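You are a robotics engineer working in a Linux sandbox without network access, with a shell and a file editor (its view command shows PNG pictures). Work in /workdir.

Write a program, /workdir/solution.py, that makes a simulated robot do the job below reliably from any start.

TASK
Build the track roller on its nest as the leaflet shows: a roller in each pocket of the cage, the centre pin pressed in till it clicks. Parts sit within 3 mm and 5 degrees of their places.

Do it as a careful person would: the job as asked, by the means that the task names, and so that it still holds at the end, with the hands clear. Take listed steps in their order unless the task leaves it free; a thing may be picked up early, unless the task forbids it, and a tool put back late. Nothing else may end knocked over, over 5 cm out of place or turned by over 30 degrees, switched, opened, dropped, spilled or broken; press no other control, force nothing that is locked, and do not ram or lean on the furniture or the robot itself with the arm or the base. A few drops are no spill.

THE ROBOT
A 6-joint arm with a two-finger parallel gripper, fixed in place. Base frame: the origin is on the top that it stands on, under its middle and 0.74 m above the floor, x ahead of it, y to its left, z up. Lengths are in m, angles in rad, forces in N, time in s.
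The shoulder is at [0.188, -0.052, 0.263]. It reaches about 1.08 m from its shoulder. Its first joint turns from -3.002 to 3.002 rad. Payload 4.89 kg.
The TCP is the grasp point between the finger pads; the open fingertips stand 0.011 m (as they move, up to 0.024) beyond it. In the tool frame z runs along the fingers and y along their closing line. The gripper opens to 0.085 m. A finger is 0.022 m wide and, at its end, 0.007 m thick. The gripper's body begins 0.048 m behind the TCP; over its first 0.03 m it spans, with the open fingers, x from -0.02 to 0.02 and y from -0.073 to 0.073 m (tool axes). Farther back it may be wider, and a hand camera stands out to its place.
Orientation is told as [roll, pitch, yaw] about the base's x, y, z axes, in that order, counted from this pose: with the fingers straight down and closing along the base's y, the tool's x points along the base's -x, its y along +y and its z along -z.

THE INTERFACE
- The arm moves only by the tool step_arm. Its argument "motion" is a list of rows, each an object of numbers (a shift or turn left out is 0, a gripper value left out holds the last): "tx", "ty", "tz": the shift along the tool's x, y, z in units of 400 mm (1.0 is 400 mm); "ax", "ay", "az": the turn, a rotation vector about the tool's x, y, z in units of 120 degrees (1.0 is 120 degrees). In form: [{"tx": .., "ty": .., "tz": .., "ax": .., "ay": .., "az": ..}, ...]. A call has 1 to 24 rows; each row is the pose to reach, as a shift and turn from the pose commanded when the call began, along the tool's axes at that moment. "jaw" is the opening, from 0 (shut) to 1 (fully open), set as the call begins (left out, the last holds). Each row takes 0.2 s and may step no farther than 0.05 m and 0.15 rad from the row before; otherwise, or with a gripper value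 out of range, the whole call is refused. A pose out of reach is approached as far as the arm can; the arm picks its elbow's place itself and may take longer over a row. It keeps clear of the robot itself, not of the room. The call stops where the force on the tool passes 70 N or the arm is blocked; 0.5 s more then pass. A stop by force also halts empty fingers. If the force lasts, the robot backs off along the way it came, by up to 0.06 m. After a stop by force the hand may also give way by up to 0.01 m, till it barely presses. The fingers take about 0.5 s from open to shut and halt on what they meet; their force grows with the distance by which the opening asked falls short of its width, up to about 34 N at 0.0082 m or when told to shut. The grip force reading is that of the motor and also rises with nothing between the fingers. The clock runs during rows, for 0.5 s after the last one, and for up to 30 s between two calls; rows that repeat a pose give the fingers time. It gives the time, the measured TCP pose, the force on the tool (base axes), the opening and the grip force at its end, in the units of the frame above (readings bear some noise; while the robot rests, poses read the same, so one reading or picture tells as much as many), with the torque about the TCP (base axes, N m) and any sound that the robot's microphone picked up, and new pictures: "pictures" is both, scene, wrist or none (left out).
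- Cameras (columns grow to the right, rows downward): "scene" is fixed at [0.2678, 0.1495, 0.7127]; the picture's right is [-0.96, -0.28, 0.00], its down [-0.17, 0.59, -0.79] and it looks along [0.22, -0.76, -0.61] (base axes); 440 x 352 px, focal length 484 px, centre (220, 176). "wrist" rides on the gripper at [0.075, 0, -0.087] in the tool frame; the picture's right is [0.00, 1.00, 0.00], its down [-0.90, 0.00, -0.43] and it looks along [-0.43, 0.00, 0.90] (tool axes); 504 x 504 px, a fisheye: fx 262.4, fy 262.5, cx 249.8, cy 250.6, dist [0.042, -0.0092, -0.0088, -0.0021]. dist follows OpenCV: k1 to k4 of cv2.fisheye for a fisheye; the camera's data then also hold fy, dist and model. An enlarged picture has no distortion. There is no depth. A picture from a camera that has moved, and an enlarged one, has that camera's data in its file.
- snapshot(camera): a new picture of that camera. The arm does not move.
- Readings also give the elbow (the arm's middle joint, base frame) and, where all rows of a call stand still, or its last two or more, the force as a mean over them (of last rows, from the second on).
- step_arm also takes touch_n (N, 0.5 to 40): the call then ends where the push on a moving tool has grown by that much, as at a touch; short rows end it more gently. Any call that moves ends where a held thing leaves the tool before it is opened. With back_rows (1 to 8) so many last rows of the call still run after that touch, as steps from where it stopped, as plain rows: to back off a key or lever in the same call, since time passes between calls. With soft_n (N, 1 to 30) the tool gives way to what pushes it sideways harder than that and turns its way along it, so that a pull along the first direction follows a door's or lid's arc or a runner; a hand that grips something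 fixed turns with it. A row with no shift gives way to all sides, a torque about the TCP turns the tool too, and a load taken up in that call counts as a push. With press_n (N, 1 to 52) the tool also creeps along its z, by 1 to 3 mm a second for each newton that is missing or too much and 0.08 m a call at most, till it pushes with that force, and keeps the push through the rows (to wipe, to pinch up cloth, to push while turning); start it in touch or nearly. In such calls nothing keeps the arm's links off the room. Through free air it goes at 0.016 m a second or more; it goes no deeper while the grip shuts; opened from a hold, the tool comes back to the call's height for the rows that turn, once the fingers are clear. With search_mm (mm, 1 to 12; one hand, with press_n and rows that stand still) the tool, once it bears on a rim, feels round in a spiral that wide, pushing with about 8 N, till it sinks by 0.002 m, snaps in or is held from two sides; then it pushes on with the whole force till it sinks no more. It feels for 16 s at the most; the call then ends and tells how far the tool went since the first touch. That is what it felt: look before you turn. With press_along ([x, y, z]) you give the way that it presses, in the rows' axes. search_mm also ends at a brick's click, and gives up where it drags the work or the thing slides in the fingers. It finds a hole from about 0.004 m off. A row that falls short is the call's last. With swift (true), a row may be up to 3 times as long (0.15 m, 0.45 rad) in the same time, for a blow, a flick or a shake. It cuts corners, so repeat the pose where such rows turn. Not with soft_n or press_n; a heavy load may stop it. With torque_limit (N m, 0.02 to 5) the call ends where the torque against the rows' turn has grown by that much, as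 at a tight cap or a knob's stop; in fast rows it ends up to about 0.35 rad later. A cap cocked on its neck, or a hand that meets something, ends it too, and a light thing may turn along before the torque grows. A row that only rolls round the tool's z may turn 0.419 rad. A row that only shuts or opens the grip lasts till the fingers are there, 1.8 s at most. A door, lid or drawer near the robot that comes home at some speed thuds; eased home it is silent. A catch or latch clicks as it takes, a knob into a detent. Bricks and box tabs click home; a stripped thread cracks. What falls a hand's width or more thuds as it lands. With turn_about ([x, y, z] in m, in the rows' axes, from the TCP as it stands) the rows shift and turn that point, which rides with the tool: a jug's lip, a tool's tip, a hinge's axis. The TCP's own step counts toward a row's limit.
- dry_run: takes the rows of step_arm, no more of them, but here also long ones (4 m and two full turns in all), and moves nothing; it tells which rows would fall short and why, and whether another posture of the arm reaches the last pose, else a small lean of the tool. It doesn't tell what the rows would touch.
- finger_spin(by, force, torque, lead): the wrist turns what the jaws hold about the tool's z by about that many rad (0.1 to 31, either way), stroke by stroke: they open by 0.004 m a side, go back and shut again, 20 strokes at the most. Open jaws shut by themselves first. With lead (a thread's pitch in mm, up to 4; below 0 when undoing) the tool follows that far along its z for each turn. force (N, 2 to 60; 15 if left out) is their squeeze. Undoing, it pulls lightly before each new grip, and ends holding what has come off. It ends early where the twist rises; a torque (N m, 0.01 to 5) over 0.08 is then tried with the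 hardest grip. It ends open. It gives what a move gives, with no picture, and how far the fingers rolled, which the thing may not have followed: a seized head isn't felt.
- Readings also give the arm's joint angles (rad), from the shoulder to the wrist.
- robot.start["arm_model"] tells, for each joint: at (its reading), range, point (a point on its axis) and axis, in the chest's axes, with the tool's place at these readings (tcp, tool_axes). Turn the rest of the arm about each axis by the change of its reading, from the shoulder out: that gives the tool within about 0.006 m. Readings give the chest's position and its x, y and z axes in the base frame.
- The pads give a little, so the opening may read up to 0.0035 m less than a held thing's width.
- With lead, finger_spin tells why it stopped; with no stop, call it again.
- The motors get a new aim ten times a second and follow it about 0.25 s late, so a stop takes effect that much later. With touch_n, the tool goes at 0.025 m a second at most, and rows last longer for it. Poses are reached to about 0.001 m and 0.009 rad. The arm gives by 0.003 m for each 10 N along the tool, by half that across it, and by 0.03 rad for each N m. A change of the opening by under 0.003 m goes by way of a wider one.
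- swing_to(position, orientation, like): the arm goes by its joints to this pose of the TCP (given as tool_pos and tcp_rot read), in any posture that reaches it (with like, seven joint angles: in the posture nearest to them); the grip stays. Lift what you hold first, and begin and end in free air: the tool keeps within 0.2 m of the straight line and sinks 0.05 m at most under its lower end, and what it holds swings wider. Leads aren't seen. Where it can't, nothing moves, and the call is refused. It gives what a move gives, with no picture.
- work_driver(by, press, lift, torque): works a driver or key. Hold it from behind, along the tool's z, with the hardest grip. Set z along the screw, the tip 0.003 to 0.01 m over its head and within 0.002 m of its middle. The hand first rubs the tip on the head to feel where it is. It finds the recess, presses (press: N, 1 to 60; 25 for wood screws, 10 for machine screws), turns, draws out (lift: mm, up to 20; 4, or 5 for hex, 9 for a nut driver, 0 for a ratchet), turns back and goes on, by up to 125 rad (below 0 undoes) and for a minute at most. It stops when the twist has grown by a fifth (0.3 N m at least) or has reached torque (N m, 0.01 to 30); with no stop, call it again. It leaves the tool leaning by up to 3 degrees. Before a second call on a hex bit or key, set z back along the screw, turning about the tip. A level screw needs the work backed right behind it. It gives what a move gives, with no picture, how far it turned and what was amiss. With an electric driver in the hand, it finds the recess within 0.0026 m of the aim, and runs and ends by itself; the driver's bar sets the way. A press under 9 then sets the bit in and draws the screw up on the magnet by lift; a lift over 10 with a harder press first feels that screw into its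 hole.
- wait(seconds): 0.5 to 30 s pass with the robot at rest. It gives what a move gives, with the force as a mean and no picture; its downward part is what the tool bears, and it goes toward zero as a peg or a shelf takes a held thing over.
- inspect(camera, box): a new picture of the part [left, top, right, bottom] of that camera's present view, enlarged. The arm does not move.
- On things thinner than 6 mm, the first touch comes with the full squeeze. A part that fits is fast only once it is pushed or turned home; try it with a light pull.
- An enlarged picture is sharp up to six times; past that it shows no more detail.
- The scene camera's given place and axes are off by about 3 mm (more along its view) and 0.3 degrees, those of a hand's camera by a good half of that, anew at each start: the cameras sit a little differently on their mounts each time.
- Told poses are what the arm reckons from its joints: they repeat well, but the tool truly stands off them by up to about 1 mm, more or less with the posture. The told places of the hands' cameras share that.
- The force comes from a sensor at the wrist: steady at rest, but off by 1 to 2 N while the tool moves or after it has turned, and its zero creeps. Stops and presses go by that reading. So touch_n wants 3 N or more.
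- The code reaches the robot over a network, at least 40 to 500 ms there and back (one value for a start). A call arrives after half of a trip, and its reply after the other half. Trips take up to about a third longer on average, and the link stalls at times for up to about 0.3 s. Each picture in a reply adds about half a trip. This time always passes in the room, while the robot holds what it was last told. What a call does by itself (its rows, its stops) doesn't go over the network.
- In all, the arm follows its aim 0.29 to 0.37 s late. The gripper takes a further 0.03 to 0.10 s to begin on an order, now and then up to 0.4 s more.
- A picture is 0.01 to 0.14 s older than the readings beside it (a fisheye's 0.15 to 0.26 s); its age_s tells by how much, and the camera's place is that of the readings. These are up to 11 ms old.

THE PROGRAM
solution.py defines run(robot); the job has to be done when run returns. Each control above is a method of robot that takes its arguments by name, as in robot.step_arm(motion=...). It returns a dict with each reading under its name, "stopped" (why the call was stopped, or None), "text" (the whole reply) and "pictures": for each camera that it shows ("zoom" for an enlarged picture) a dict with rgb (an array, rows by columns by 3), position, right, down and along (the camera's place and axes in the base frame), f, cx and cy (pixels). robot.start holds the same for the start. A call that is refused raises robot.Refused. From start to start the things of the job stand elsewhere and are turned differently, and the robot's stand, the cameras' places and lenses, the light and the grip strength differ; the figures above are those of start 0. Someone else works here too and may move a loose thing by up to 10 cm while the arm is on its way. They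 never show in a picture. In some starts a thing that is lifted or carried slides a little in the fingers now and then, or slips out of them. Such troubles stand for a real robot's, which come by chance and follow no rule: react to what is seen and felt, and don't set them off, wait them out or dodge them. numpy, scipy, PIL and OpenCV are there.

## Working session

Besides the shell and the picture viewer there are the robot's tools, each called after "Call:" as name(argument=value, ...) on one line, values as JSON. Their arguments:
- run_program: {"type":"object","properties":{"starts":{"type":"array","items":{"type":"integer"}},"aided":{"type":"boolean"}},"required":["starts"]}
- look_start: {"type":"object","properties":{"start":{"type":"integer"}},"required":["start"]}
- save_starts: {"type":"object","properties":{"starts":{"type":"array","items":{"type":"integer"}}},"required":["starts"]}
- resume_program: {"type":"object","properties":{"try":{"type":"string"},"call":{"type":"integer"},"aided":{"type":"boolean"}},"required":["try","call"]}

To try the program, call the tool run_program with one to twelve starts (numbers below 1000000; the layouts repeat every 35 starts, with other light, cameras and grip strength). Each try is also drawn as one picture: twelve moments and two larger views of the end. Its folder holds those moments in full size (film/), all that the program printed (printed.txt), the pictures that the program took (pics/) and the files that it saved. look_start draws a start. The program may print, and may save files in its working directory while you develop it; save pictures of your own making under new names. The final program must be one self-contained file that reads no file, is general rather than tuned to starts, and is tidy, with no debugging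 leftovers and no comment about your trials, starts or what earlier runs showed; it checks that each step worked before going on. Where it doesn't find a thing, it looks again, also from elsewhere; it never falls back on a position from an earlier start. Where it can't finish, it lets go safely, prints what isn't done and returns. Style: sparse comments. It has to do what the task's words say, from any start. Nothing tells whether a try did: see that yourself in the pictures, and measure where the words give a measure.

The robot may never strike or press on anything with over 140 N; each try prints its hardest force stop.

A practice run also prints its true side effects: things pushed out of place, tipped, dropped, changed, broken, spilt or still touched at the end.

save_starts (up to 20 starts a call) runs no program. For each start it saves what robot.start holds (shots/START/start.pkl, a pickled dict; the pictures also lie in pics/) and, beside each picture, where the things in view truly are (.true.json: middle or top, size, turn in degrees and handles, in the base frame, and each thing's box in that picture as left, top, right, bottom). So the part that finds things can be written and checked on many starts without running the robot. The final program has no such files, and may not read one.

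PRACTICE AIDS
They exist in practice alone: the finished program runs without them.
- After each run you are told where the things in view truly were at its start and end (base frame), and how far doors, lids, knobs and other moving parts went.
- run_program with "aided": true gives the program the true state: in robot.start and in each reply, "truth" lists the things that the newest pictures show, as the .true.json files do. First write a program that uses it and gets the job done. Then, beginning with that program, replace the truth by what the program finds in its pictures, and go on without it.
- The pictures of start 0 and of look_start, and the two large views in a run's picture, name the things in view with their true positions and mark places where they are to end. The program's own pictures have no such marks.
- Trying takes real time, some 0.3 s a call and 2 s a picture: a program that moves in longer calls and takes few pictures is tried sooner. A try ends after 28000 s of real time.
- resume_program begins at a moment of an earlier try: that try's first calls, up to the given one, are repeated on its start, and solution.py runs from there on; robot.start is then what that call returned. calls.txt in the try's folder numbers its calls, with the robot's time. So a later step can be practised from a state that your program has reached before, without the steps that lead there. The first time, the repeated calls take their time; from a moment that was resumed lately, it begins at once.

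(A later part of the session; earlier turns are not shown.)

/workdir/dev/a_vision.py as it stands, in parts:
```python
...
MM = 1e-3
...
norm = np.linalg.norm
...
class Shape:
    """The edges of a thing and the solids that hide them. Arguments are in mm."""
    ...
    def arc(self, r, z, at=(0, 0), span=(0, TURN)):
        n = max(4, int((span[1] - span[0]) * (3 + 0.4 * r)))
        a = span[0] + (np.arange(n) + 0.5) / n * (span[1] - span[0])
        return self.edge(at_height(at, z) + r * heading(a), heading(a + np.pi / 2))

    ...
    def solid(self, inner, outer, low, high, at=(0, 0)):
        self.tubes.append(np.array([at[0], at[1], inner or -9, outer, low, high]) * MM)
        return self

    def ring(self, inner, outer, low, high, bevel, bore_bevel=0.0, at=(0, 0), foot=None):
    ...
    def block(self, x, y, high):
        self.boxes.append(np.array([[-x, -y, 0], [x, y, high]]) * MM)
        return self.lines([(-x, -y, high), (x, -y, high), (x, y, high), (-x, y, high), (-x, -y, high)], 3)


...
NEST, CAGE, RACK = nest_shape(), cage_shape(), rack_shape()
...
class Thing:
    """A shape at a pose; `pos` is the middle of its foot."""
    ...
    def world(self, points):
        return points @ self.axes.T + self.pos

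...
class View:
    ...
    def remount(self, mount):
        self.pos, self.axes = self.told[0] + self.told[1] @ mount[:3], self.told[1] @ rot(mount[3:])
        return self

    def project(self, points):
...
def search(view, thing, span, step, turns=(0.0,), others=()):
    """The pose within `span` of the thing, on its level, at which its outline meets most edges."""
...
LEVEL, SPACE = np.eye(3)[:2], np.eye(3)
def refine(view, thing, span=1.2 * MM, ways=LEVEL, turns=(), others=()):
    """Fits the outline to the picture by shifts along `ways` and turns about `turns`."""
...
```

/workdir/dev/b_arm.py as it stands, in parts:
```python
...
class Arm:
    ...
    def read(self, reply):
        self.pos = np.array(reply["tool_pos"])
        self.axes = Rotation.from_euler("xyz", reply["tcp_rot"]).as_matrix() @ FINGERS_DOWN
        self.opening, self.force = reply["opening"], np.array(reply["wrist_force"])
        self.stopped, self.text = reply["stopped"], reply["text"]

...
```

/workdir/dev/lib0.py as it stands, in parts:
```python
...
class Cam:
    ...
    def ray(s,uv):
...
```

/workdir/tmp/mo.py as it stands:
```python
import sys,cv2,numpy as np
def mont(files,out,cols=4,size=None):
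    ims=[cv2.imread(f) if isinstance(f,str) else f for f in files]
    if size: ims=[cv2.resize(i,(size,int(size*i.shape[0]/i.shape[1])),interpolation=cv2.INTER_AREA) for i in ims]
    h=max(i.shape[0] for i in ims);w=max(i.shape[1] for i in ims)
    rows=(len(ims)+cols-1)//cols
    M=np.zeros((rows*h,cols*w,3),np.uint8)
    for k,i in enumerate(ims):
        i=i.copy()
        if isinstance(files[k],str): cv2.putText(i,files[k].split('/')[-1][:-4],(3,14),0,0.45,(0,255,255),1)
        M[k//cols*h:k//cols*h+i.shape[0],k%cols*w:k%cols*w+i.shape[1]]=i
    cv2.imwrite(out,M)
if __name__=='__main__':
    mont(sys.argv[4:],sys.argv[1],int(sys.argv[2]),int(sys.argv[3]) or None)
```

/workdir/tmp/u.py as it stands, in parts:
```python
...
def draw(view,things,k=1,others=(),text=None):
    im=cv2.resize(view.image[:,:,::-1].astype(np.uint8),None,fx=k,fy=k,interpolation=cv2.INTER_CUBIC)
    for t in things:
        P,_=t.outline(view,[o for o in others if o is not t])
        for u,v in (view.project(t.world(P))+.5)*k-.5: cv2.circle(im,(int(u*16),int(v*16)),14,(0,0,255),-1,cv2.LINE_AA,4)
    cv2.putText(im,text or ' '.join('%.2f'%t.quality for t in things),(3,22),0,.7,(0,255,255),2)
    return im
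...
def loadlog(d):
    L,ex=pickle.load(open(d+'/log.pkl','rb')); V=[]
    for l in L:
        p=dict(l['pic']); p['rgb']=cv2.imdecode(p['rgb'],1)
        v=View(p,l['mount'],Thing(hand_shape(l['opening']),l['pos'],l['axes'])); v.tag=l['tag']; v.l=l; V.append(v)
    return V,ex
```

View /workdir/tmp/a.png

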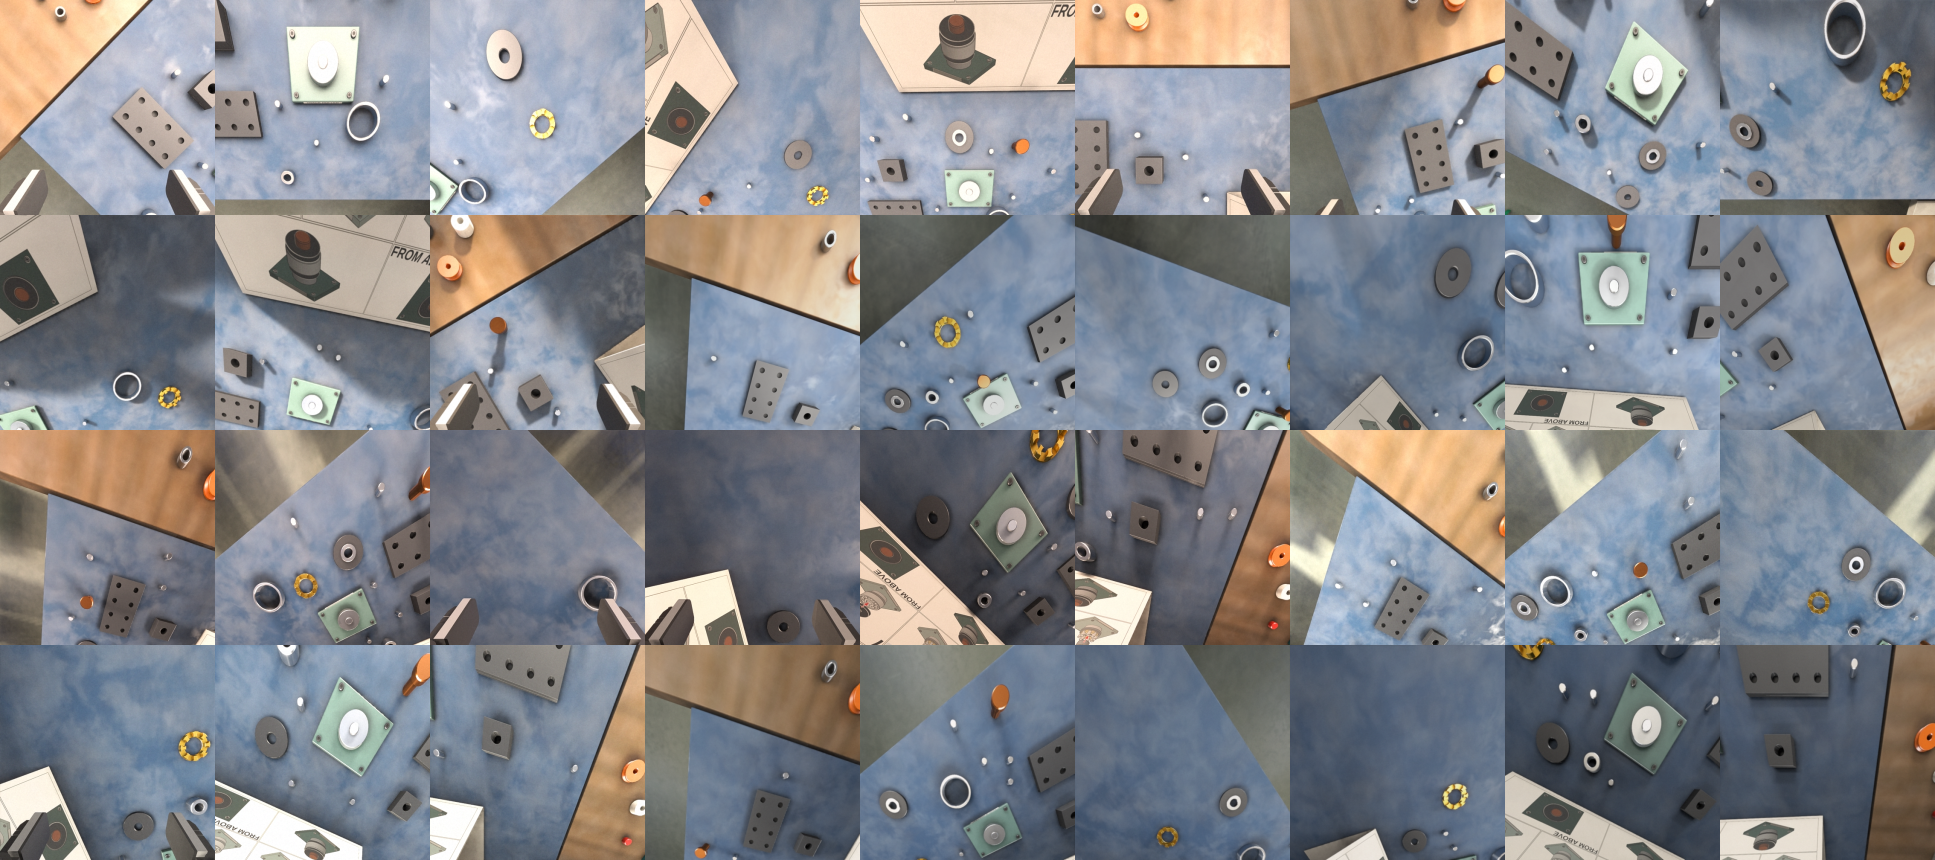

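```bash
cd /workdir; grep inspect runs/008_start5/calls.txt | cut -c1-150 | sed -n '2p;7,8p'; cat > tmp/t5.py <<'E'
exec(open('tmp/u.py').read())
import re
from lib0 import Cam
V,ex=loadlog('runs/008_start5'); Z=[v for v in V if v.fisheye is None]; F=Cam([v for v in V if v.fisheye is not None][0].picture)
B=[json.loads(re.search(r'\[[^\]]*\]',l).group()) for l in open('runs/008_start5/calls.txt') if 'inspect' in l]
for v,b in list(zip(Z,B))[1:9:3]:
    d=F.ray(np.array([[b[0],b[1]],[b[2],b[1]],[b[0],b[3]],[b[2],b[3]],[(b[0]+b[2])/2,b[3]]])-.5)@F.R; d=d[:,:2]/d[:,2:]
    print(b,d.min(0),d.max(0),'|',(-.5-v.centre)/v.focal,(503.5-v.centre)/v.focal)
def nest_p(x):
    n=Shape('n',70,27.5,np.pi).block(*x[:3]); n.ring(0,x[3],10,24,x[4],foot=0).ring(0,x[5],24,x[6],x[7],foot=0)
    for at in ((x[8],x[9]),(-x[8],x[9]),(x[8],-x[9]),(-x[8],-x[9])): n.arc(x[10],x[11],at).solid(0,x[10],10,x[11],at)
    return n
x0=np.array([54.3,44.3,9.7,24,.8,7.7,27.5,1,46,36,4.1,13])
for d in sorted(glob.glob('runs/008_*')):
    V,ex=loadlog(d); N=Thing(NEST,*ex['nest']); m=V[-1].l['mount']; C=[v.remount(m) for v in V if v.tag=='measure_nest']
    print(d); 
    for v in C:
        t=refine(v,N,MM,SPACE,LEVEL); print('   ',((t.middle-N.middle)*1e3).round(2),(Rotation.from_matrix(t.axes@N.axes.T).as_rotvec()*1e3).round(1),round(t.quality,2),end='')
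    print()
    if d.endswith('t5'): mont([draw(v,[N],1.6) for v in C[1:3]],'tmp/a.png',2)
E
python3 tmp/t5.py
```

```text
8 9.4 s inspect
21 35.7 s inspect
24 38.4 s inspectTraceback (most recent call last):
  File "/workdir/tmp/t5.py", line 5, in <module>
    B=[json.loads(re.search(r'\[[^\]]*\]',l).group()) for l in open('runs/008_start5/calls.txt') if 'inspect' in l]
                  ^^^^^^^^^^^^^^^^^^^^^^^^^^^^^^^^
AttributeError: 'NoneType' object has no attribute 'group'
```

View /workdir/tmp/a.png

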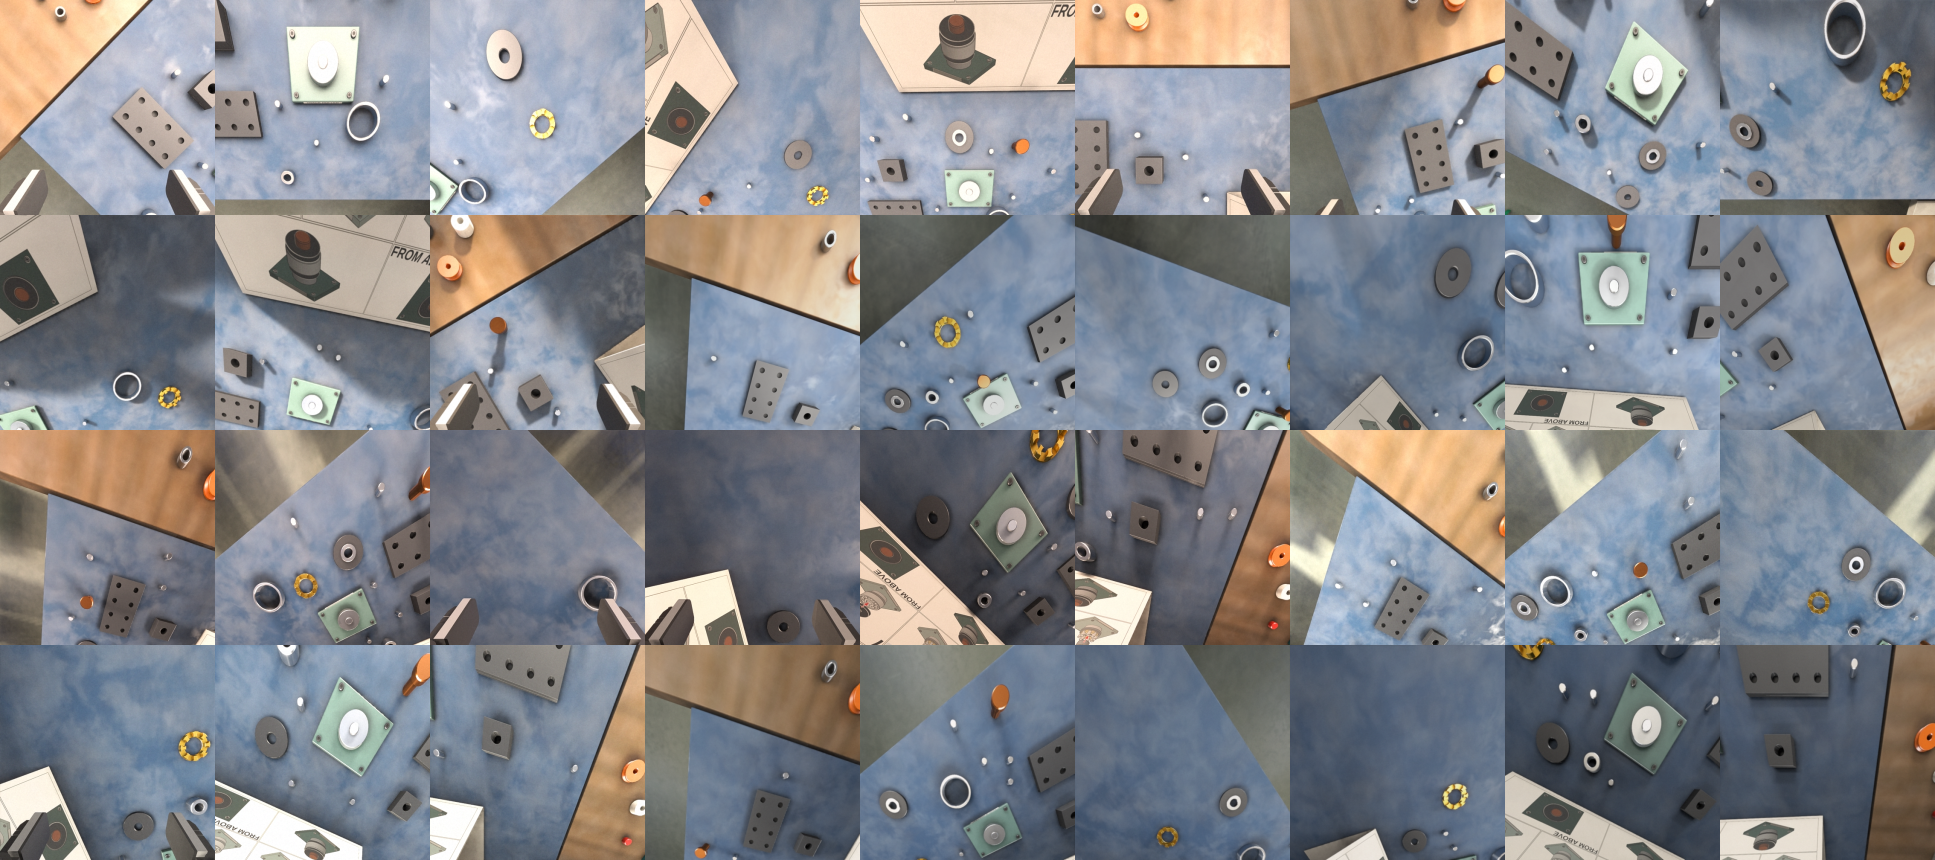

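```bash
cd /workdir; rm tmp/a.png; python3 - <<'E'
s=open('tmp/t5.py').read()
a=s.index('B=['); b=s.index('    d=F.ray')
s=s[:a]+'''N=Thing(NEST,*ex['nest']); FF=[v for v in V if v.fisheye is not None][1:]
for v,f,(x,y) in zip(Z[6:],FF,((-.25,-.11),(0,-.11),(.25,-.11),(.25,.1),(0,.1))):
    p=N.world(np.array([x,y,0])); h=int(np.clip(np.arctan(.165/norm(p-f.pos))*f.focal[0],40,200)); u,w=np.clip(np.rint(f.project(p)),h,f.size-h); b=np.array([u-h,w-h,u+h,w+h])
'''+s[b:]
open('tmp/t5.py','w').write(s)
E
python3 tmp/t5.py
```

```text
[116.   2. 380. 266.] [-0.8351 -1.551 ] [0.8051 0.0637] | [-0.8259 -1.561 ] [0.8142 0.0791]
[116.   1. 380. 265.] [-0.8393 -1.5651] [0.809  0.0595] | [-0.8556 -1.5846] [0.81  0.081]
[116.   1. 380. 265.] [-0.8393 -1.5651] [0.809  0.0595] | [-0.8425 -1.5649] [0.7976 0.0752]
[118.   1. 382. 265.] [-0.8224 -1.5584] [0.8257 0.0594] | [-0.8385 -1.5762] [0.8097 0.0719]
[116.   1. 380. 265.] [-0.8393 -1.5651] [0.809  0.0595] | [-0.8387 -1.5523] [0.794  0.0803]
runs/008_start0
    [-0.06  0.16  0.61] [4.1 3.4 1.7] 0.81    [0.14 0.02 0.32] [-3.  -6.4  2.7] 0.81    [0.04 0.01 0.14] [3.1 0.6 1.5] 0.8    [-0.2   0.16  0.54] [-0.   6.8  2.3] 0.78    [-0.05 -0.1  -0.08] [-5.4  0.7  1.9] 0.79
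runs/008_start16
    [ 0.03 -0.03 -0.04] [-6.8  2.1  0.8] 0.79    [-0.01  0.    0.39] [-3.8 -3.   2.4] 0.77    [ 0.03  0.08 -0.13] [-4.3  0.5  0.4] 0.81    [ 0.05 -0.1   0.19] [-7.9  6.  -2.4] 0.73    [-0.18 -0.42  0.6 ] [-10.   -1.5  -1.3] 0.71
runs/008_start24
    [-0.18 -0.03  0.65] [6.1 7.7 1.7] 0.78    [0.16 0.09 0.19] [ 3.5 -1.6  0.3] 0.77    [-0.38  0.15  0.99] [10.3  6.3 -0.3] 0.73    [-0.28  0.05 -0.01] [1.3 8.3 1. ] 0.81    [0.06 0.12 0.03] [-1.   3.   0.2] 0.85
runs/008_start25
    [-0.07  0.09  0.62] [ 5.4  4.2 -0.3] 0.79    [0.02 0.09 0.18] [-4.9 -4.1  2.1] 0.81    [0.05 0.02 0.09] [ 4.2 -0.2 -0.1] 0.82    [-0.04  0.06  0.08] [ 4.5  7.  -0.2] 0.76    [-0.05 -0.18  0.18] [-6.6  2.  -0.3] 0.79
runs/008_start30
    [-0.11  0.14  0.91] [1.5 5.8 0.1] 0.78    [ 0.11 -0.02  0.33] [ 2.3 -6.   1.1] 0.77    [0.07 0.04 0.  ] [ 3.6  3.9 -1.2] 0.76    [-0.18 -0.06  0.05] [ 0.6  3.1 -0.1] 0.78    [ 0.08  0.07 -0.01] [-4.4 -7.3 -1.5] 0.78
runs/008_start5
    [-0.13 -0.    1.11] [-1.7 10.2  0.2] 0.75    [-0.12 -0.45 -0.45] [ 0.9 -4.2 -1.3] 0.75    [-0.25  0.19  0.35] [ 6.4  7.1 -0.3] 0.77    [-0.19 -0.01  0.09] [-5.9  8.8 -0.1] 0.71    [ 0.33 -0.08  0.53] [ -7.7 -11.3  -1.9] 0.7
```

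View /workdir/tmp/a.png

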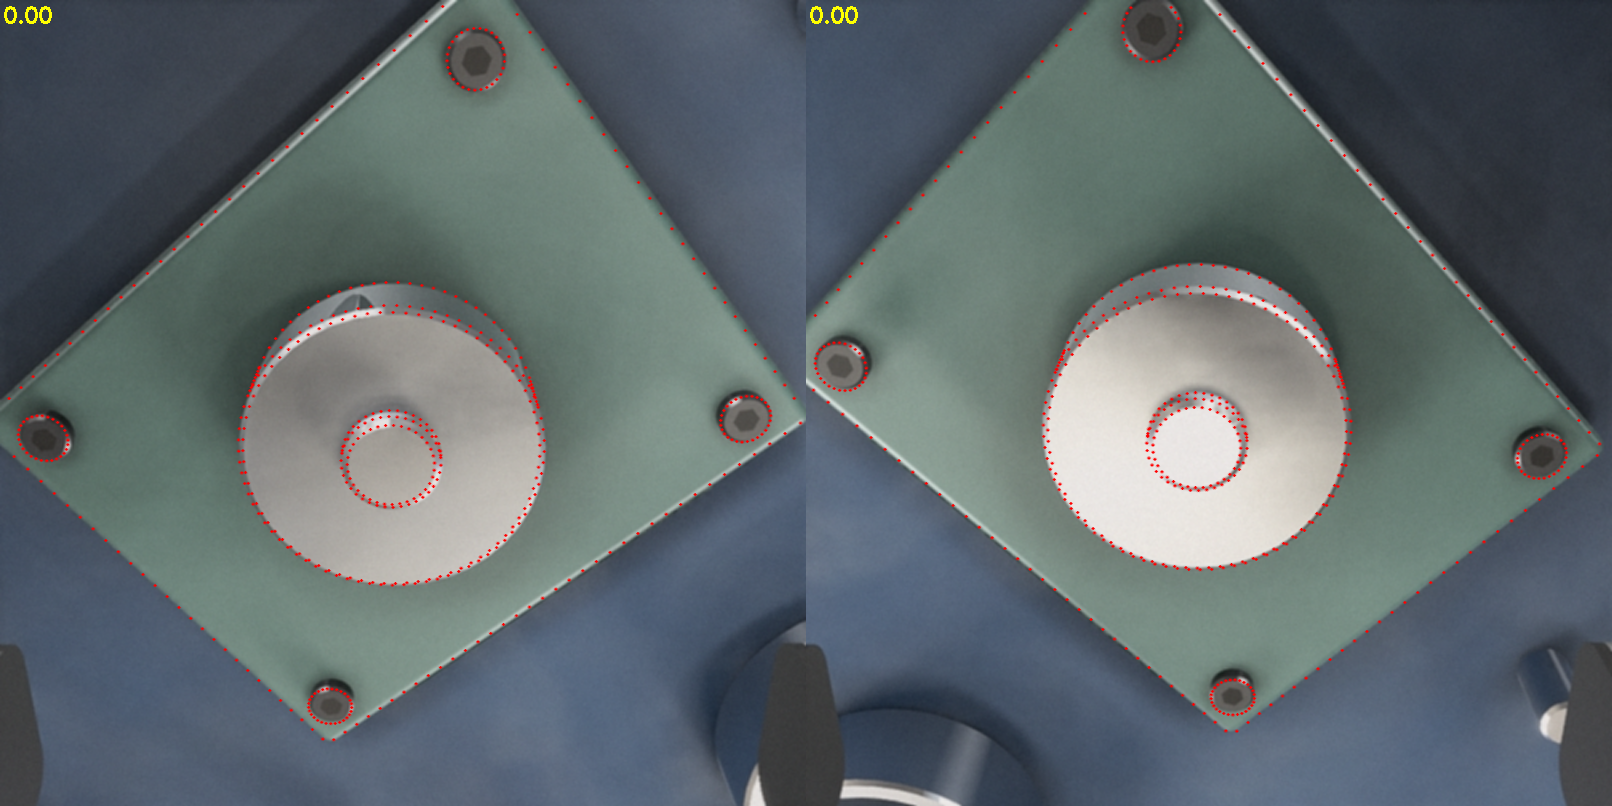

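```bash
cd /workdir && ls . dev tmp runs && cat dev/a_vision.py
```

```text
.:
dev
pics
runs
shots
solution.py
start0
tmp

dev:
a_vision.py
b_arm.py
c_bench.py
e1.py
e2.py
hook.py
lib0.py
x3.py

runs:
002_start1
004_start4
005_start2
006_start2
007_start0
007_start24
008_start0
008_start16
008_start24
008_start25
008_start30
008_start5

tmp:
a.png
c.py
cal2.npy
geo.py
geo2.py
geo3.py
geo4.py
lay.py
lay2.py
m0.png
m1.png
m2.png
mo.py
mont.py
nest.py
nests.pkl
t1.py
t2.py
t3.py
t4.py
t5.py
u.py
"""Builds the track roller on its nest in the order of the leaflet."""
import cv2
import numpy as np
from scipy.optimize import least_squares
from scipy.spatial.transform import Rotation

MM = 1e-3
TURN = 2 * np.pi
UP = np.array([0.0, 0.0, 1.0])
FINGERS_DOWN = np.diag([-1.0, 1.0, -1.0])
FULL_OPENING = 0.085
norm = np.linalg.norm


def unit(v):
    return v / (norm(v, axis=-1, keepdims=True) + 1e-12)


def rot(vector):
    return Rotation.from_rotvec(vector).as_matrix()


def rot_z(angle):
    return rot([0, 0, angle])


def heading(angle):
    return np.stack([np.cos(angle), np.sin(angle), np.zeros_like(angle, float)], -1)


def bearing(v):
    return np.arctan2(v[1], v[0])


def wrap(angle, period=TURN):
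    return (angle + period / 2) % period - period / 2


def at_height(p, z):
    return np.array([p[0], p[1], z])


def apart(a, b):
    return norm((a - b)[..., :2], axis=-1)


def attitude(yaw, lean=0.0):
    """Tool axes with the camera toward `yaw` and the fingertips leaning out the same way."""
    return rot_z(yaw + np.pi) @ rot([0, lean, 0]) @ FINGERS_DOWN


def tip_length(opening):
    """How far the fingertips stand beyond the TCP; they swing on parallel links."""
    return 0.0243 - 0.0572 + np.sqrt(0.0572 ** 2 - (opening / 2 - 0.005) ** 2)


# ---------------------------------------------------------------- shapes

class Shape:
    """The edges of a thing and the solids that hide them. Arguments are in mm."""

    def __init__(self, name, radius, height, period=None):
        self.name, self.radius, self.height, self.period = name, radius * MM, height * MM, period
        self.points, self.tangents = np.zeros((0, 3)), np.zeros((0, 3))
        self.tubes, self.walls, self.boxes = [], [], []

    def edge(self, points, tangents):
        self.points = np.vstack([self.points, points * MM])
        self.tangents = np.vstack([self.tangents, np.broadcast_to(tangents, points.shape)])
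        return self

    def arc(self, r, z, at=(0, 0), span=(0, TURN)):
        n = max(4, int((span[1] - span[0]) * (3 + 0.4 * r)))
        a = span[0] + (np.arange(n) + 0.5) / n * (span[1] - span[0])
        return self.edge(at_height(at, z) + r * heading(a), heading(a + np.pi / 2))

    def lines(self, corners, spacing):
        for a, b in zip(np.array(corners[:-1], float), np.array(corners[1:], float)):
            n = max(2, int(norm(b - a) / spacing))
            self.edge(a + np.outer((np.arange(n) + 0.5) / n, b - a), unit(b - a))
        return self

    def solid(self, inner, outer, low, high, at=(0, 0)):
        self.tubes.append(np.array([at[0], at[1], inner or -9, outer, low, high]) * MM)
        return self

    def ring(self, inner, outer, low, high, bevel, bore_bevel=0.0, at=(0, 0), foot=None):
        foot = bevel if foot is None else foot
        self.arc(outer - bevel, high, at).arc(outer, high - bevel, at).arc(outer, low + foot, at)
        if inner:
            self.arc(inner + bore_bevel, high, at).arc(inner, high - bore_bevel, at)
        self.walls.append(np.array([at[0], at[1], outer, low + foot, high - bevel]) * MM)
        self.solid(inner + bore_bevel, outer - bevel, low, high, at)
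        return self.solid(inner, outer, low + foot, high - max(bevel, bore_bevel), at)

    def block(self, x, y, high):
        self.boxes.append(np.array([[-x, -y, 0], [x, y, high]]) * MM)
        return self.lines([(-x, -y, high), (x, -y, high), (x, y, high), (-x, y, high), (-x, -y, high)], 3)


PITCH, POCKET = 20.1, 5.35


def cage_shape():
    cage = Shape("roller cage", 24.5, 10, TURN / 8).ring(14.9, 24.4, 0, 2.5, 0.3, 0.7)
    for a in np.arange(8) * TURN / 8:
        turn, centre = rot_z(a + TURN / 16), PITCH * heading(a)
        cage.arc(POCKET, 10, centre, (a + 0.95, a + 2.5)).arc(POCKET, 10, centre, (a - 2.5, a - 0.95))
        cage.lines(np.array([(23.2, -5, 10), (24.2, 0, 10), (23.2, 5, 10)]) @ turn.T, 1.5)
        cage.lines(np.array([(15.7, -3, 10), (15.7, 3, 10)]) @ turn.T, 1.5)
        for x, y, r in ((18.1, 0, 2.3), (21.2, 0, 2.9), (22.4, 2.6, 1.1), (22.4, -2.6, 1.1)):
            cage.solid(0, r, 2.5, 10, turn @ [x, y, 0])
    return cage


def nest_shape():
    nest = Shape("nest", 70, 27.5, np.pi).block(54.3, 44.3, 9.7)
    nest.ring(0, 24, 10, 24, 0.8, foot=0).ring(0, 7.7, 24, 27.5, 1.0, foot=0)
    for at in ((46, 36), (-46, 36), (46, -36), (-46, -36)):
        nest.arc(4.1, 13, at).solid(0, 4.1, 10, 13, at)
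    return nest


def rack_shape():
    rack = Shape("rack", 73, 10, np.pi).block(64, 35, 10)
    for x in (-48, -16, 16, 48):
        rack.arc(5.5, 10, (x, 19)).arc(5.5, 10, (x, -19))
    return rack


def hand_shape(opening):
    hand, half, tip = Shape("hand", 0, 0), opening / 2, tip_length(opening)
    for side in (1, -1):
        for x, y0, y1, z0, z1 in ((0.011, half, half + 0.008, tip - 0.038, tip),
                                  (0.008, half, half + 0.015, tip - 0.038, tip),
                                  (0.015, half, half + 0.03, tip - 0.052, tip - 0.036),
                                  (0.02, 0.6 * half, 0.075, -0.06, tip - 0.05),
                                  (0.036, 0, 0.075, -0.15, -0.058)):
            hand.boxes.append(np.sort([[-x, side * y0, z0], [x, side * y1, z1]], 0))
    return hand


NEST, CAGE, RACK = nest_shape(), cage_shape(), rack_shape()
LEAFLET = Shape("leaflet", 210, 265, TURN).lines([(-210, 0, 2), (210, 0, 2), (210, 152, 265), (-210, 152, 265),
                                                  (-210, 0, 2)], 8)
BLOCK = Shape("block", 31, 22, TURN / 4).block(22, 22, 22).arc(8.2, 22)
STEPPED = Shape("stepped side plate", 28.5, 10.5).ring(0, 28.5, 0, 8, 0.5).ring(8, 14.5, 8, 10.5, 0.8, 0.8, foot=0)
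ROLLER = Shape("roller", 5, 18).ring(0, 5, 0, 18, 0.8)
INNER = Shape("inner ring", 14.8, 20).ring(8, 14.8, 0, 20, 1.0, 0.8)
OUTER = Shape("outer ring", 30, 22).ring(25.4, 30, 0, 22, 1.0, 1.0)
FLAT = Shape("flat side plate", 28.5, 8).ring(8, 28.5, 0, 8, 0.5, 0.8)
PIN = Shape("centre pin", 12.5, 43.2).ring(0, 12.5, 34, 43.2, 1.2, foot=0).ring(0, 7.7, 0, 35, 1.0)


class Thing:
    """A shape at a pose; `pos` is the middle of its foot."""

    def __init__(self, shape, pos, axes=np.eye(3), quality=0.0):
        self.shape, self.pos, self.axes, self.quality = shape, np.array(pos, float), axes, quality

    @property
    def middle(self):
        return self.pos + self.axes[:, 2] * self.shape.height / 2

    @property
    def yaw(self):
        return bearing(self.axes[:, 0])

    @property
    def tilt(self):
        return np.arccos(np.clip(self.axes[2, 2], -1, 1))

    def moved(self, shift=0.0, turn=np.eye(3)):
        pos = self.middle + shift + turn @ (self.pos - self.middle)
        return Thing(self.shape, pos, turn @ self.axes, self.quality)

    def local(self, points):
        return (points - self.pos) @ self.axes

    def world(self, points):
        return points @ self.axes.T + self.pos

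    def distance(self, points):
        p = self.local(points)
        x, y, z = p.T
        if self.shape is LEAFLET:
            solids = [[np.abs(x) - self.shape.radius, 0.5 * z - 0.866 * y, z - self.shape.height]]
        else:
            solids = [np.maximum(low - p, p - high).T for low, high in self.shape.boxes]
            solids += [[np.hypot(x - t[0], y - t[1]) - t[3], np.maximum(t[4] - z, z - t[5])] for t in self.shape.tubes]
        return np.min([norm(np.maximum(s, 0), axis=0) + np.minimum(np.max(s, 0), 0) for s in solids], 0)

    def hides(self, points, eye, margin):
        p = self.local(points)
        d = self.local(eye) - p + 1e-12
        hidden = np.zeros(len(p), bool)
        for x, y, inner, outer, low, high in self.shape.tubes:
            t = np.clip(np.sort([(low - margin - p[:, 2]) / d[:, 2], (high + margin - p[:, 2]) / d[:, 2]], 0), 0, 1)
            q, e = p[:, :2] - [x, y], d[:, :2]
            closest = np.clip(-(q * e).sum(1) / (e * e).sum(1), *t)
            near, first, last = (norm(q + s[:, None] * e, axis=1) for s in (closest, *t))
            hidden |= (t[0] < t[1]) & (near < outer + margin) & (np.maximum(first, last) > inner - margin)
        for low, high in self.shape.boxes:
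            a, b = (low - margin - p) / d, (high + margin - p) / d
            hidden |= np.maximum(np.minimum(a, b).max(1), 0) < np.minimum(np.maximum(a, b).min(1), 1)
        return hidden

    def outline(self, view, others=()):
        """Points and tangents, in the thing's frame, of the edges that the view can see."""
        points, tangents, eye = [self.shape.points], [self.shape.tangents], self.local(view.pos)
        for x, y, r, low, high in self.shape.walls:
            z = np.arange(low + 0.7 * MM, high - 0.5 * MM, 1.5 * MM)
            to_eye = eye[:2] - [x, y]
            if norm(to_eye) > 1.5 * r:
                for side in (1, -1):
                    a = bearing(to_eye) + side * np.arccos(r / norm(to_eye))
                    points.append([x, y, 0] + r * heading(a) + np.outer(z, UP))
                    tangents.append(np.tile(UP, (len(z), 1)))
        points, tangents = np.vstack(points), np.vstack(tangents)
        world = self.world(points)
        seen = view.sees(world) & ~self.hides(world, view.pos, -0.05 * MM)
        for other in others:
            seen &= ~other.hides(world, view.pos, 0.1 * MM)
        return points[seen], tangents[seen]


# ---------------------------------------------------------------- seeing

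def sample(image, uv):
    flat = uv.reshape(-1, 2).astype(np.float32)
    rows = np.pad(flat, ((0, -len(flat) % 1024 or 1024), (0, 0))).reshape(-1, 1024, 2)
    values = cv2.remap(image, rows, None, cv2.INTER_LINEAR, borderMode=cv2.BORDER_REPLICATE)
    return values.reshape((-1,) + image.shape[2:])[:len(flat)].reshape(uv.shape[:-1] + image.shape[2:])


def edge_field(image, blur):
    """Direction of the edges as a doubled angle; its length saturates with their contrast."""
    smooth = cv2.GaussianBlur(image, (0, 0), blur)
    gx, gy = cv2.Sobel(smooth, -1, 1, 0) / 8, cv2.Sobel(smooth, -1, 0, 1) / 8
    xx, yy, xy = (cv2.transform(g, np.ones((1, 3))) for g in (gx * gx, gy * gy, gx * gy))
    field = np.dstack([xx - yy, 2 * xy]) / (xx + yy + np.float32(100 / (blur ** 2 + 1)))[..., None]
    field[[0, -1]] = field[:, [0, -1]] = 0
    return field


class View:
    """A picture with its camera; `mount` corrects the told pose, in the camera's own axes."""

    def __init__(self, picture, mount=np.zeros(6), hand=None):
        self.picture, self.hand = picture, hand
        self.image = picture["rgb"].astype(np.float32)
        u, _, v = np.linalg.svd(np.array([picture[k] for k in ("right", "down", "along")], float).T)
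        self.told = np.array(picture["position"], float), u @ v
        self.focal = np.array([picture["f"], picture.get("fy", picture["f"])])
        self.centre = np.array([picture["cx"], picture["cy"]]) - 0.5
        self.size = np.array(self.image.shape[1::-1])
        self.fisheye = np.r_[picture["dist"][::-1], 1] if picture.get("model") == "fisheye" else None
        self.remount(mount)

    def remount(self, mount):
        self.pos, self.axes = self.told[0] + self.told[1] @ mount[:3], self.told[1] @ rot(mount[3:])
        return self

    def project(self, points):
        q = (points - self.pos) @ self.axes
        if self.fisheye is None:
            scale = 1 / np.maximum(q[..., 2], 1e-3)
        else:
            r = np.hypot(q[..., 0], q[..., 1]) + 1e-12
            angle = np.minimum(np.arctan2(r, q[..., 2]), 1.4)
            scale = angle * np.polyval(self.fisheye, angle ** 2) / r
        return q[..., :2] * scale[..., None] * self.focal + self.centre

    def sees(self, points):
        uv = self.project(points)
        seen = ((uv > 3) & (uv < self.size - 4)).all(1)
        if self.fisheye is not None:
            seen &= norm(uv - self.centre, axis=1) < 0.56 * self.size[0]
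        if self.hand:
            seen &= ~self.hand.hides(points, self.pos, 0.3 * MM)
        return seen

    def pixel(self, point):
        """The width that a pixel covers at this point."""
        return norm(point - self.pos) / self.focal[0]

    def normals(self, thing, points, tangents):
        uv = self.project(thing.world(points))
        along = unit(self.project(thing.world(points + tangents * 1e-4)) - uv)
        return uv, along[:, ::-1] * [1, -1]

    def colour(self, points):
        return np.median(sample(self.image, self.project(points)), 0)


def search(view, thing, span, step, turns=(0.0,), others=()):
    """The pose within `span` of the thing, on its level, at which its outline meets most edges."""
    field = edge_field(view.image, max(0.7, 0.6 * step / view.pixel(thing.middle)))
    line = np.arange(-round(span / step), round(span / step) + 1) * step
    shifts = np.stack(np.meshgrid(line, line, [0.0]), -1).reshape(-1, 3)
    shifts = shifts[norm(shifts, axis=1) <= span + step / 2]
    best = Thing(thing.shape, thing.pos, thing.axes)
    for turn in turns:
        turned = thing.moved(turn=rot_z(turn))
        points, tangents = turned.outline(view, others)
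        if len(points) < 12:
            continue
        thin = slice(None, None, len(points) // 200 + 1)
        nx, ny = view.normals(turned, points[thin], tangents[thin])[1].T
        found = sample(field, view.project(turned.world(points[thin]) + shifts[:, None]))
        score = (found[..., 0] @ (nx * nx - ny * ny) + found[..., 1] @ (2 * nx * ny)) / len(nx)
        if score.max() > best.quality:
            best = turned.moved(shifts[score.argmax()])
            best.quality = score.max()
    return best


class Edges:
    """The sharp edges that a view shows on both sides of a thing's outline."""
    STEP = 0.25

    def __init__(self, view, thing, span, others=()):
        self.view = view
        self.points, tangents = thing.outline(view, others)
        self.uv, self.normal = view.normals(thing, self.points, tangents)
        self.half = int((span / view.pixel(thing.middle) * 1.4 + 3) / self.STEP)
        self.offsets = np.arange(-self.half, self.half + 1) * self.STEP
        smooth = cv2.GaussianBlur(view.image, (0, 0), 0.7)
        across, along = self.normal[:, None], self.normal[:, None, ::-1] * [1, -1]
        uv = self.uv[:, None] + across * self.offsets[:, None]
        slope = norm(sum(sample(smooth, uv + k * along + 0.75 * across) - sample(smooth, uv + k * along - 0.75 * across)
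                         for k in (-1.5, 0, 1.5)), axis=-1) / 4.5
        peak = (slope > np.roll(slope, 1, 1)) & (slope >= np.roll(slope, -1, 1))
        peak[:, [0, -1]] = False
        self.strength = (peak * slope ** 2 / (slope ** 2 + 25)).astype(np.float32)

    def offset(self, thing):
        return ((self.view.project(thing.world(self.points)) - self.uv) * self.normal).sum(1)

    def match(self, thing, tolerance=1.0):
        """For each point of the outline, the offset of the edge that it meets and how well it does."""
        weight = self.strength * np.exp(-0.5 * ((self.offsets - self.offset(thing)[:, None]) / tolerance) ** 2)
        return self.offsets[weight.argmax(1)], weight.max(1)

    def slide(self, thing, span, ways):
        """The best of all small shifts, so that a bevel's two edges are not mixed up."""
        line = np.linspace(-span, span, 17)
        shifts = np.stack(np.meshgrid(*[line] * len(ways)), -1).reshape(-1, len(ways))
        rates = np.array([(self.offset(thing.moved(way * 1e-4)) - self.offset(thing)) / 1e-4 for way in ways])
        width = max(1.0, span / 10 / self.view.pixel(thing.middle)) / self.STEP
        kernel = np.exp(-0.5 * (np.arange(-int(3 * width), int(3 * width) + 1) / width) ** 2)
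        reward = np.minimum(cv2.filter2D(self.strength, -1, kernel[None], borderType=cv2.BORDER_CONSTANT), 1)
        index = np.rint((self.offset(thing) + shifts @ rates) / self.STEP).astype(int) + self.half
        score = reward[np.arange(len(reward)), np.clip(index, 0, 2 * self.half)].sum(1)
        return thing.moved(shifts[score.argmax()] @ ways)


LEVEL, SPACE = np.eye(3)[:2], np.eye(3)


def refine(view, thing, span=1.2 * MM, ways=LEVEL, turns=(), others=()):
    """Fits the outline to the picture by shifts along `ways` and turns about `turns`."""
    edges = Edges(view, thing, span, others)
    if len(edges.points) < 12:
        return Thing(thing.shape, thing.pos, thing.axes)
    turns = list(turns) + [thing.axes[:, 2]] * bool(thing.shape.period)
    moves = np.array([np.r_[w, 0, 0, 0] * MM for w in ways] + [np.r_[0, 0, 0, t] * 0.05 for t in turns])
    thing = edges.slide(thing, span, np.array(ways))
    for tolerance in (2.0, 1.6, 1.3, 1.0, 1.0, 1.0):
        now, (target, weight) = edges.offset(thing), edges.match(thing, tolerance)
        rates = np.array([edges.offset(thing.moved(m[:3], rot(m[3:]))) - now for m in moves * 0.01]) / 0.01
        move = np.linalg.solve(rates * weight @ rates.T + np.eye(len(moves)), rates * weight @ (target - now)) @ moves
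        thing = thing.moved(move[:3], rot(move[3:]))
    thing.quality = edges.match(thing, max(1.0, 0.15 * MM / view.pixel(thing.middle)))[1].mean()
    return thing


def locate(view, thing, span, any_turn=True, others=()):
    """Finds a thing that stands within `span` of where it is thought to be."""
    step = max(0.6 * MM, span / 14)
    turns = (0.0,)
    if thing.shape.period and any_turn:
        turns = np.arange(-0.5, 0.5, 1.6 * step / thing.shape.radius / thing.shape.period) * thing.shape.period
    thing = search(view, thing, span, step, turns, others)
    if step > 0.9 * MM:
        turns = np.arange(-2, 3) * 0.5 * step / thing.shape.radius if thing.shape.period else (0.0,)
        thing = search(view, thing, 2 * step, 0.6 * MM, turns, others)
    return refine(view, thing, others=others)


def nest_hints(view):
    """Places where the view shows a green patch of the nest's size, best first."""
    cell = 0.004
    grid = np.stack(np.meshgrid(np.arange(-1.1, 1.2, cell), np.arange(-1.1, 1.1, cell), [0.01]), -1)[:, :, 0]
    green = np.log(view.image + 12) @ np.float32([-0.4, 1, -0.6])
    green = sample(np.clip(green - np.median(green), -0.1, 0.15), view.project(grid))
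    green = cv2.GaussianBlur(green * view.sees(grid.reshape(-1, 3)).reshape(green.shape), (0, 0), 1.5)

    def around(radius, n):
        shifts = np.rint(heading(np.arange(n) * TURN / n)[:, :2] * radius / cell).astype(int)
        return np.sort([np.roll(green, shift, (0, 1)) for shift in shifts], 0)

    score, hints = around(0.035, 12)[3:9].mean(0) - around(0.085, 16)[-3:].mean(0), []
    score[np.abs(norm(grid, axis=2) - 0.65) > 0.35] = -1
    for _ in range(4):
        hints.append(grid[np.unravel_index(score.argmax(), score.shape)])
        score[apart(grid, hints[-1]) < 0.1] = -1
    return hints


def calibrate(views, nests):
    """The camera's mount and the nest's pose that agree with all views of it."""
    matches = []
    for view, nest in zip(views, nests):
        edges = Edges(view, nest, MM)
        matches.append((edges, *edges.match(nest)))
    guess = Thing(NEST, at_height(np.mean([n.pos for n in nests], 0), 0), rot_z(nests[-1].yaw))
    spread = np.r_[[3 * MM] * 3, [0.006] * 3, 0.02, 0.02, 0.1 * MM, 0.002, 0.002, 0.1]

    def misfit(x):
        nest, errors = guess.moved(x[6:9], rot(x[9:])), [3 * x / spread]
        for edges, target, weight in matches:
            edges.view.remount(x[:6])
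            errors.append((edges.offset(nest) - target) * np.sqrt(weight))
        return np.concatenate(errors)

    fit = least_squares(misfit, np.zeros(12), x_scale=spread)
    return fit.x[:6], guess.moved(fit.x[6:9], rot_z(fit.x[11])), np.sqrt(np.mean(misfit(fit.x) ** 2))
```

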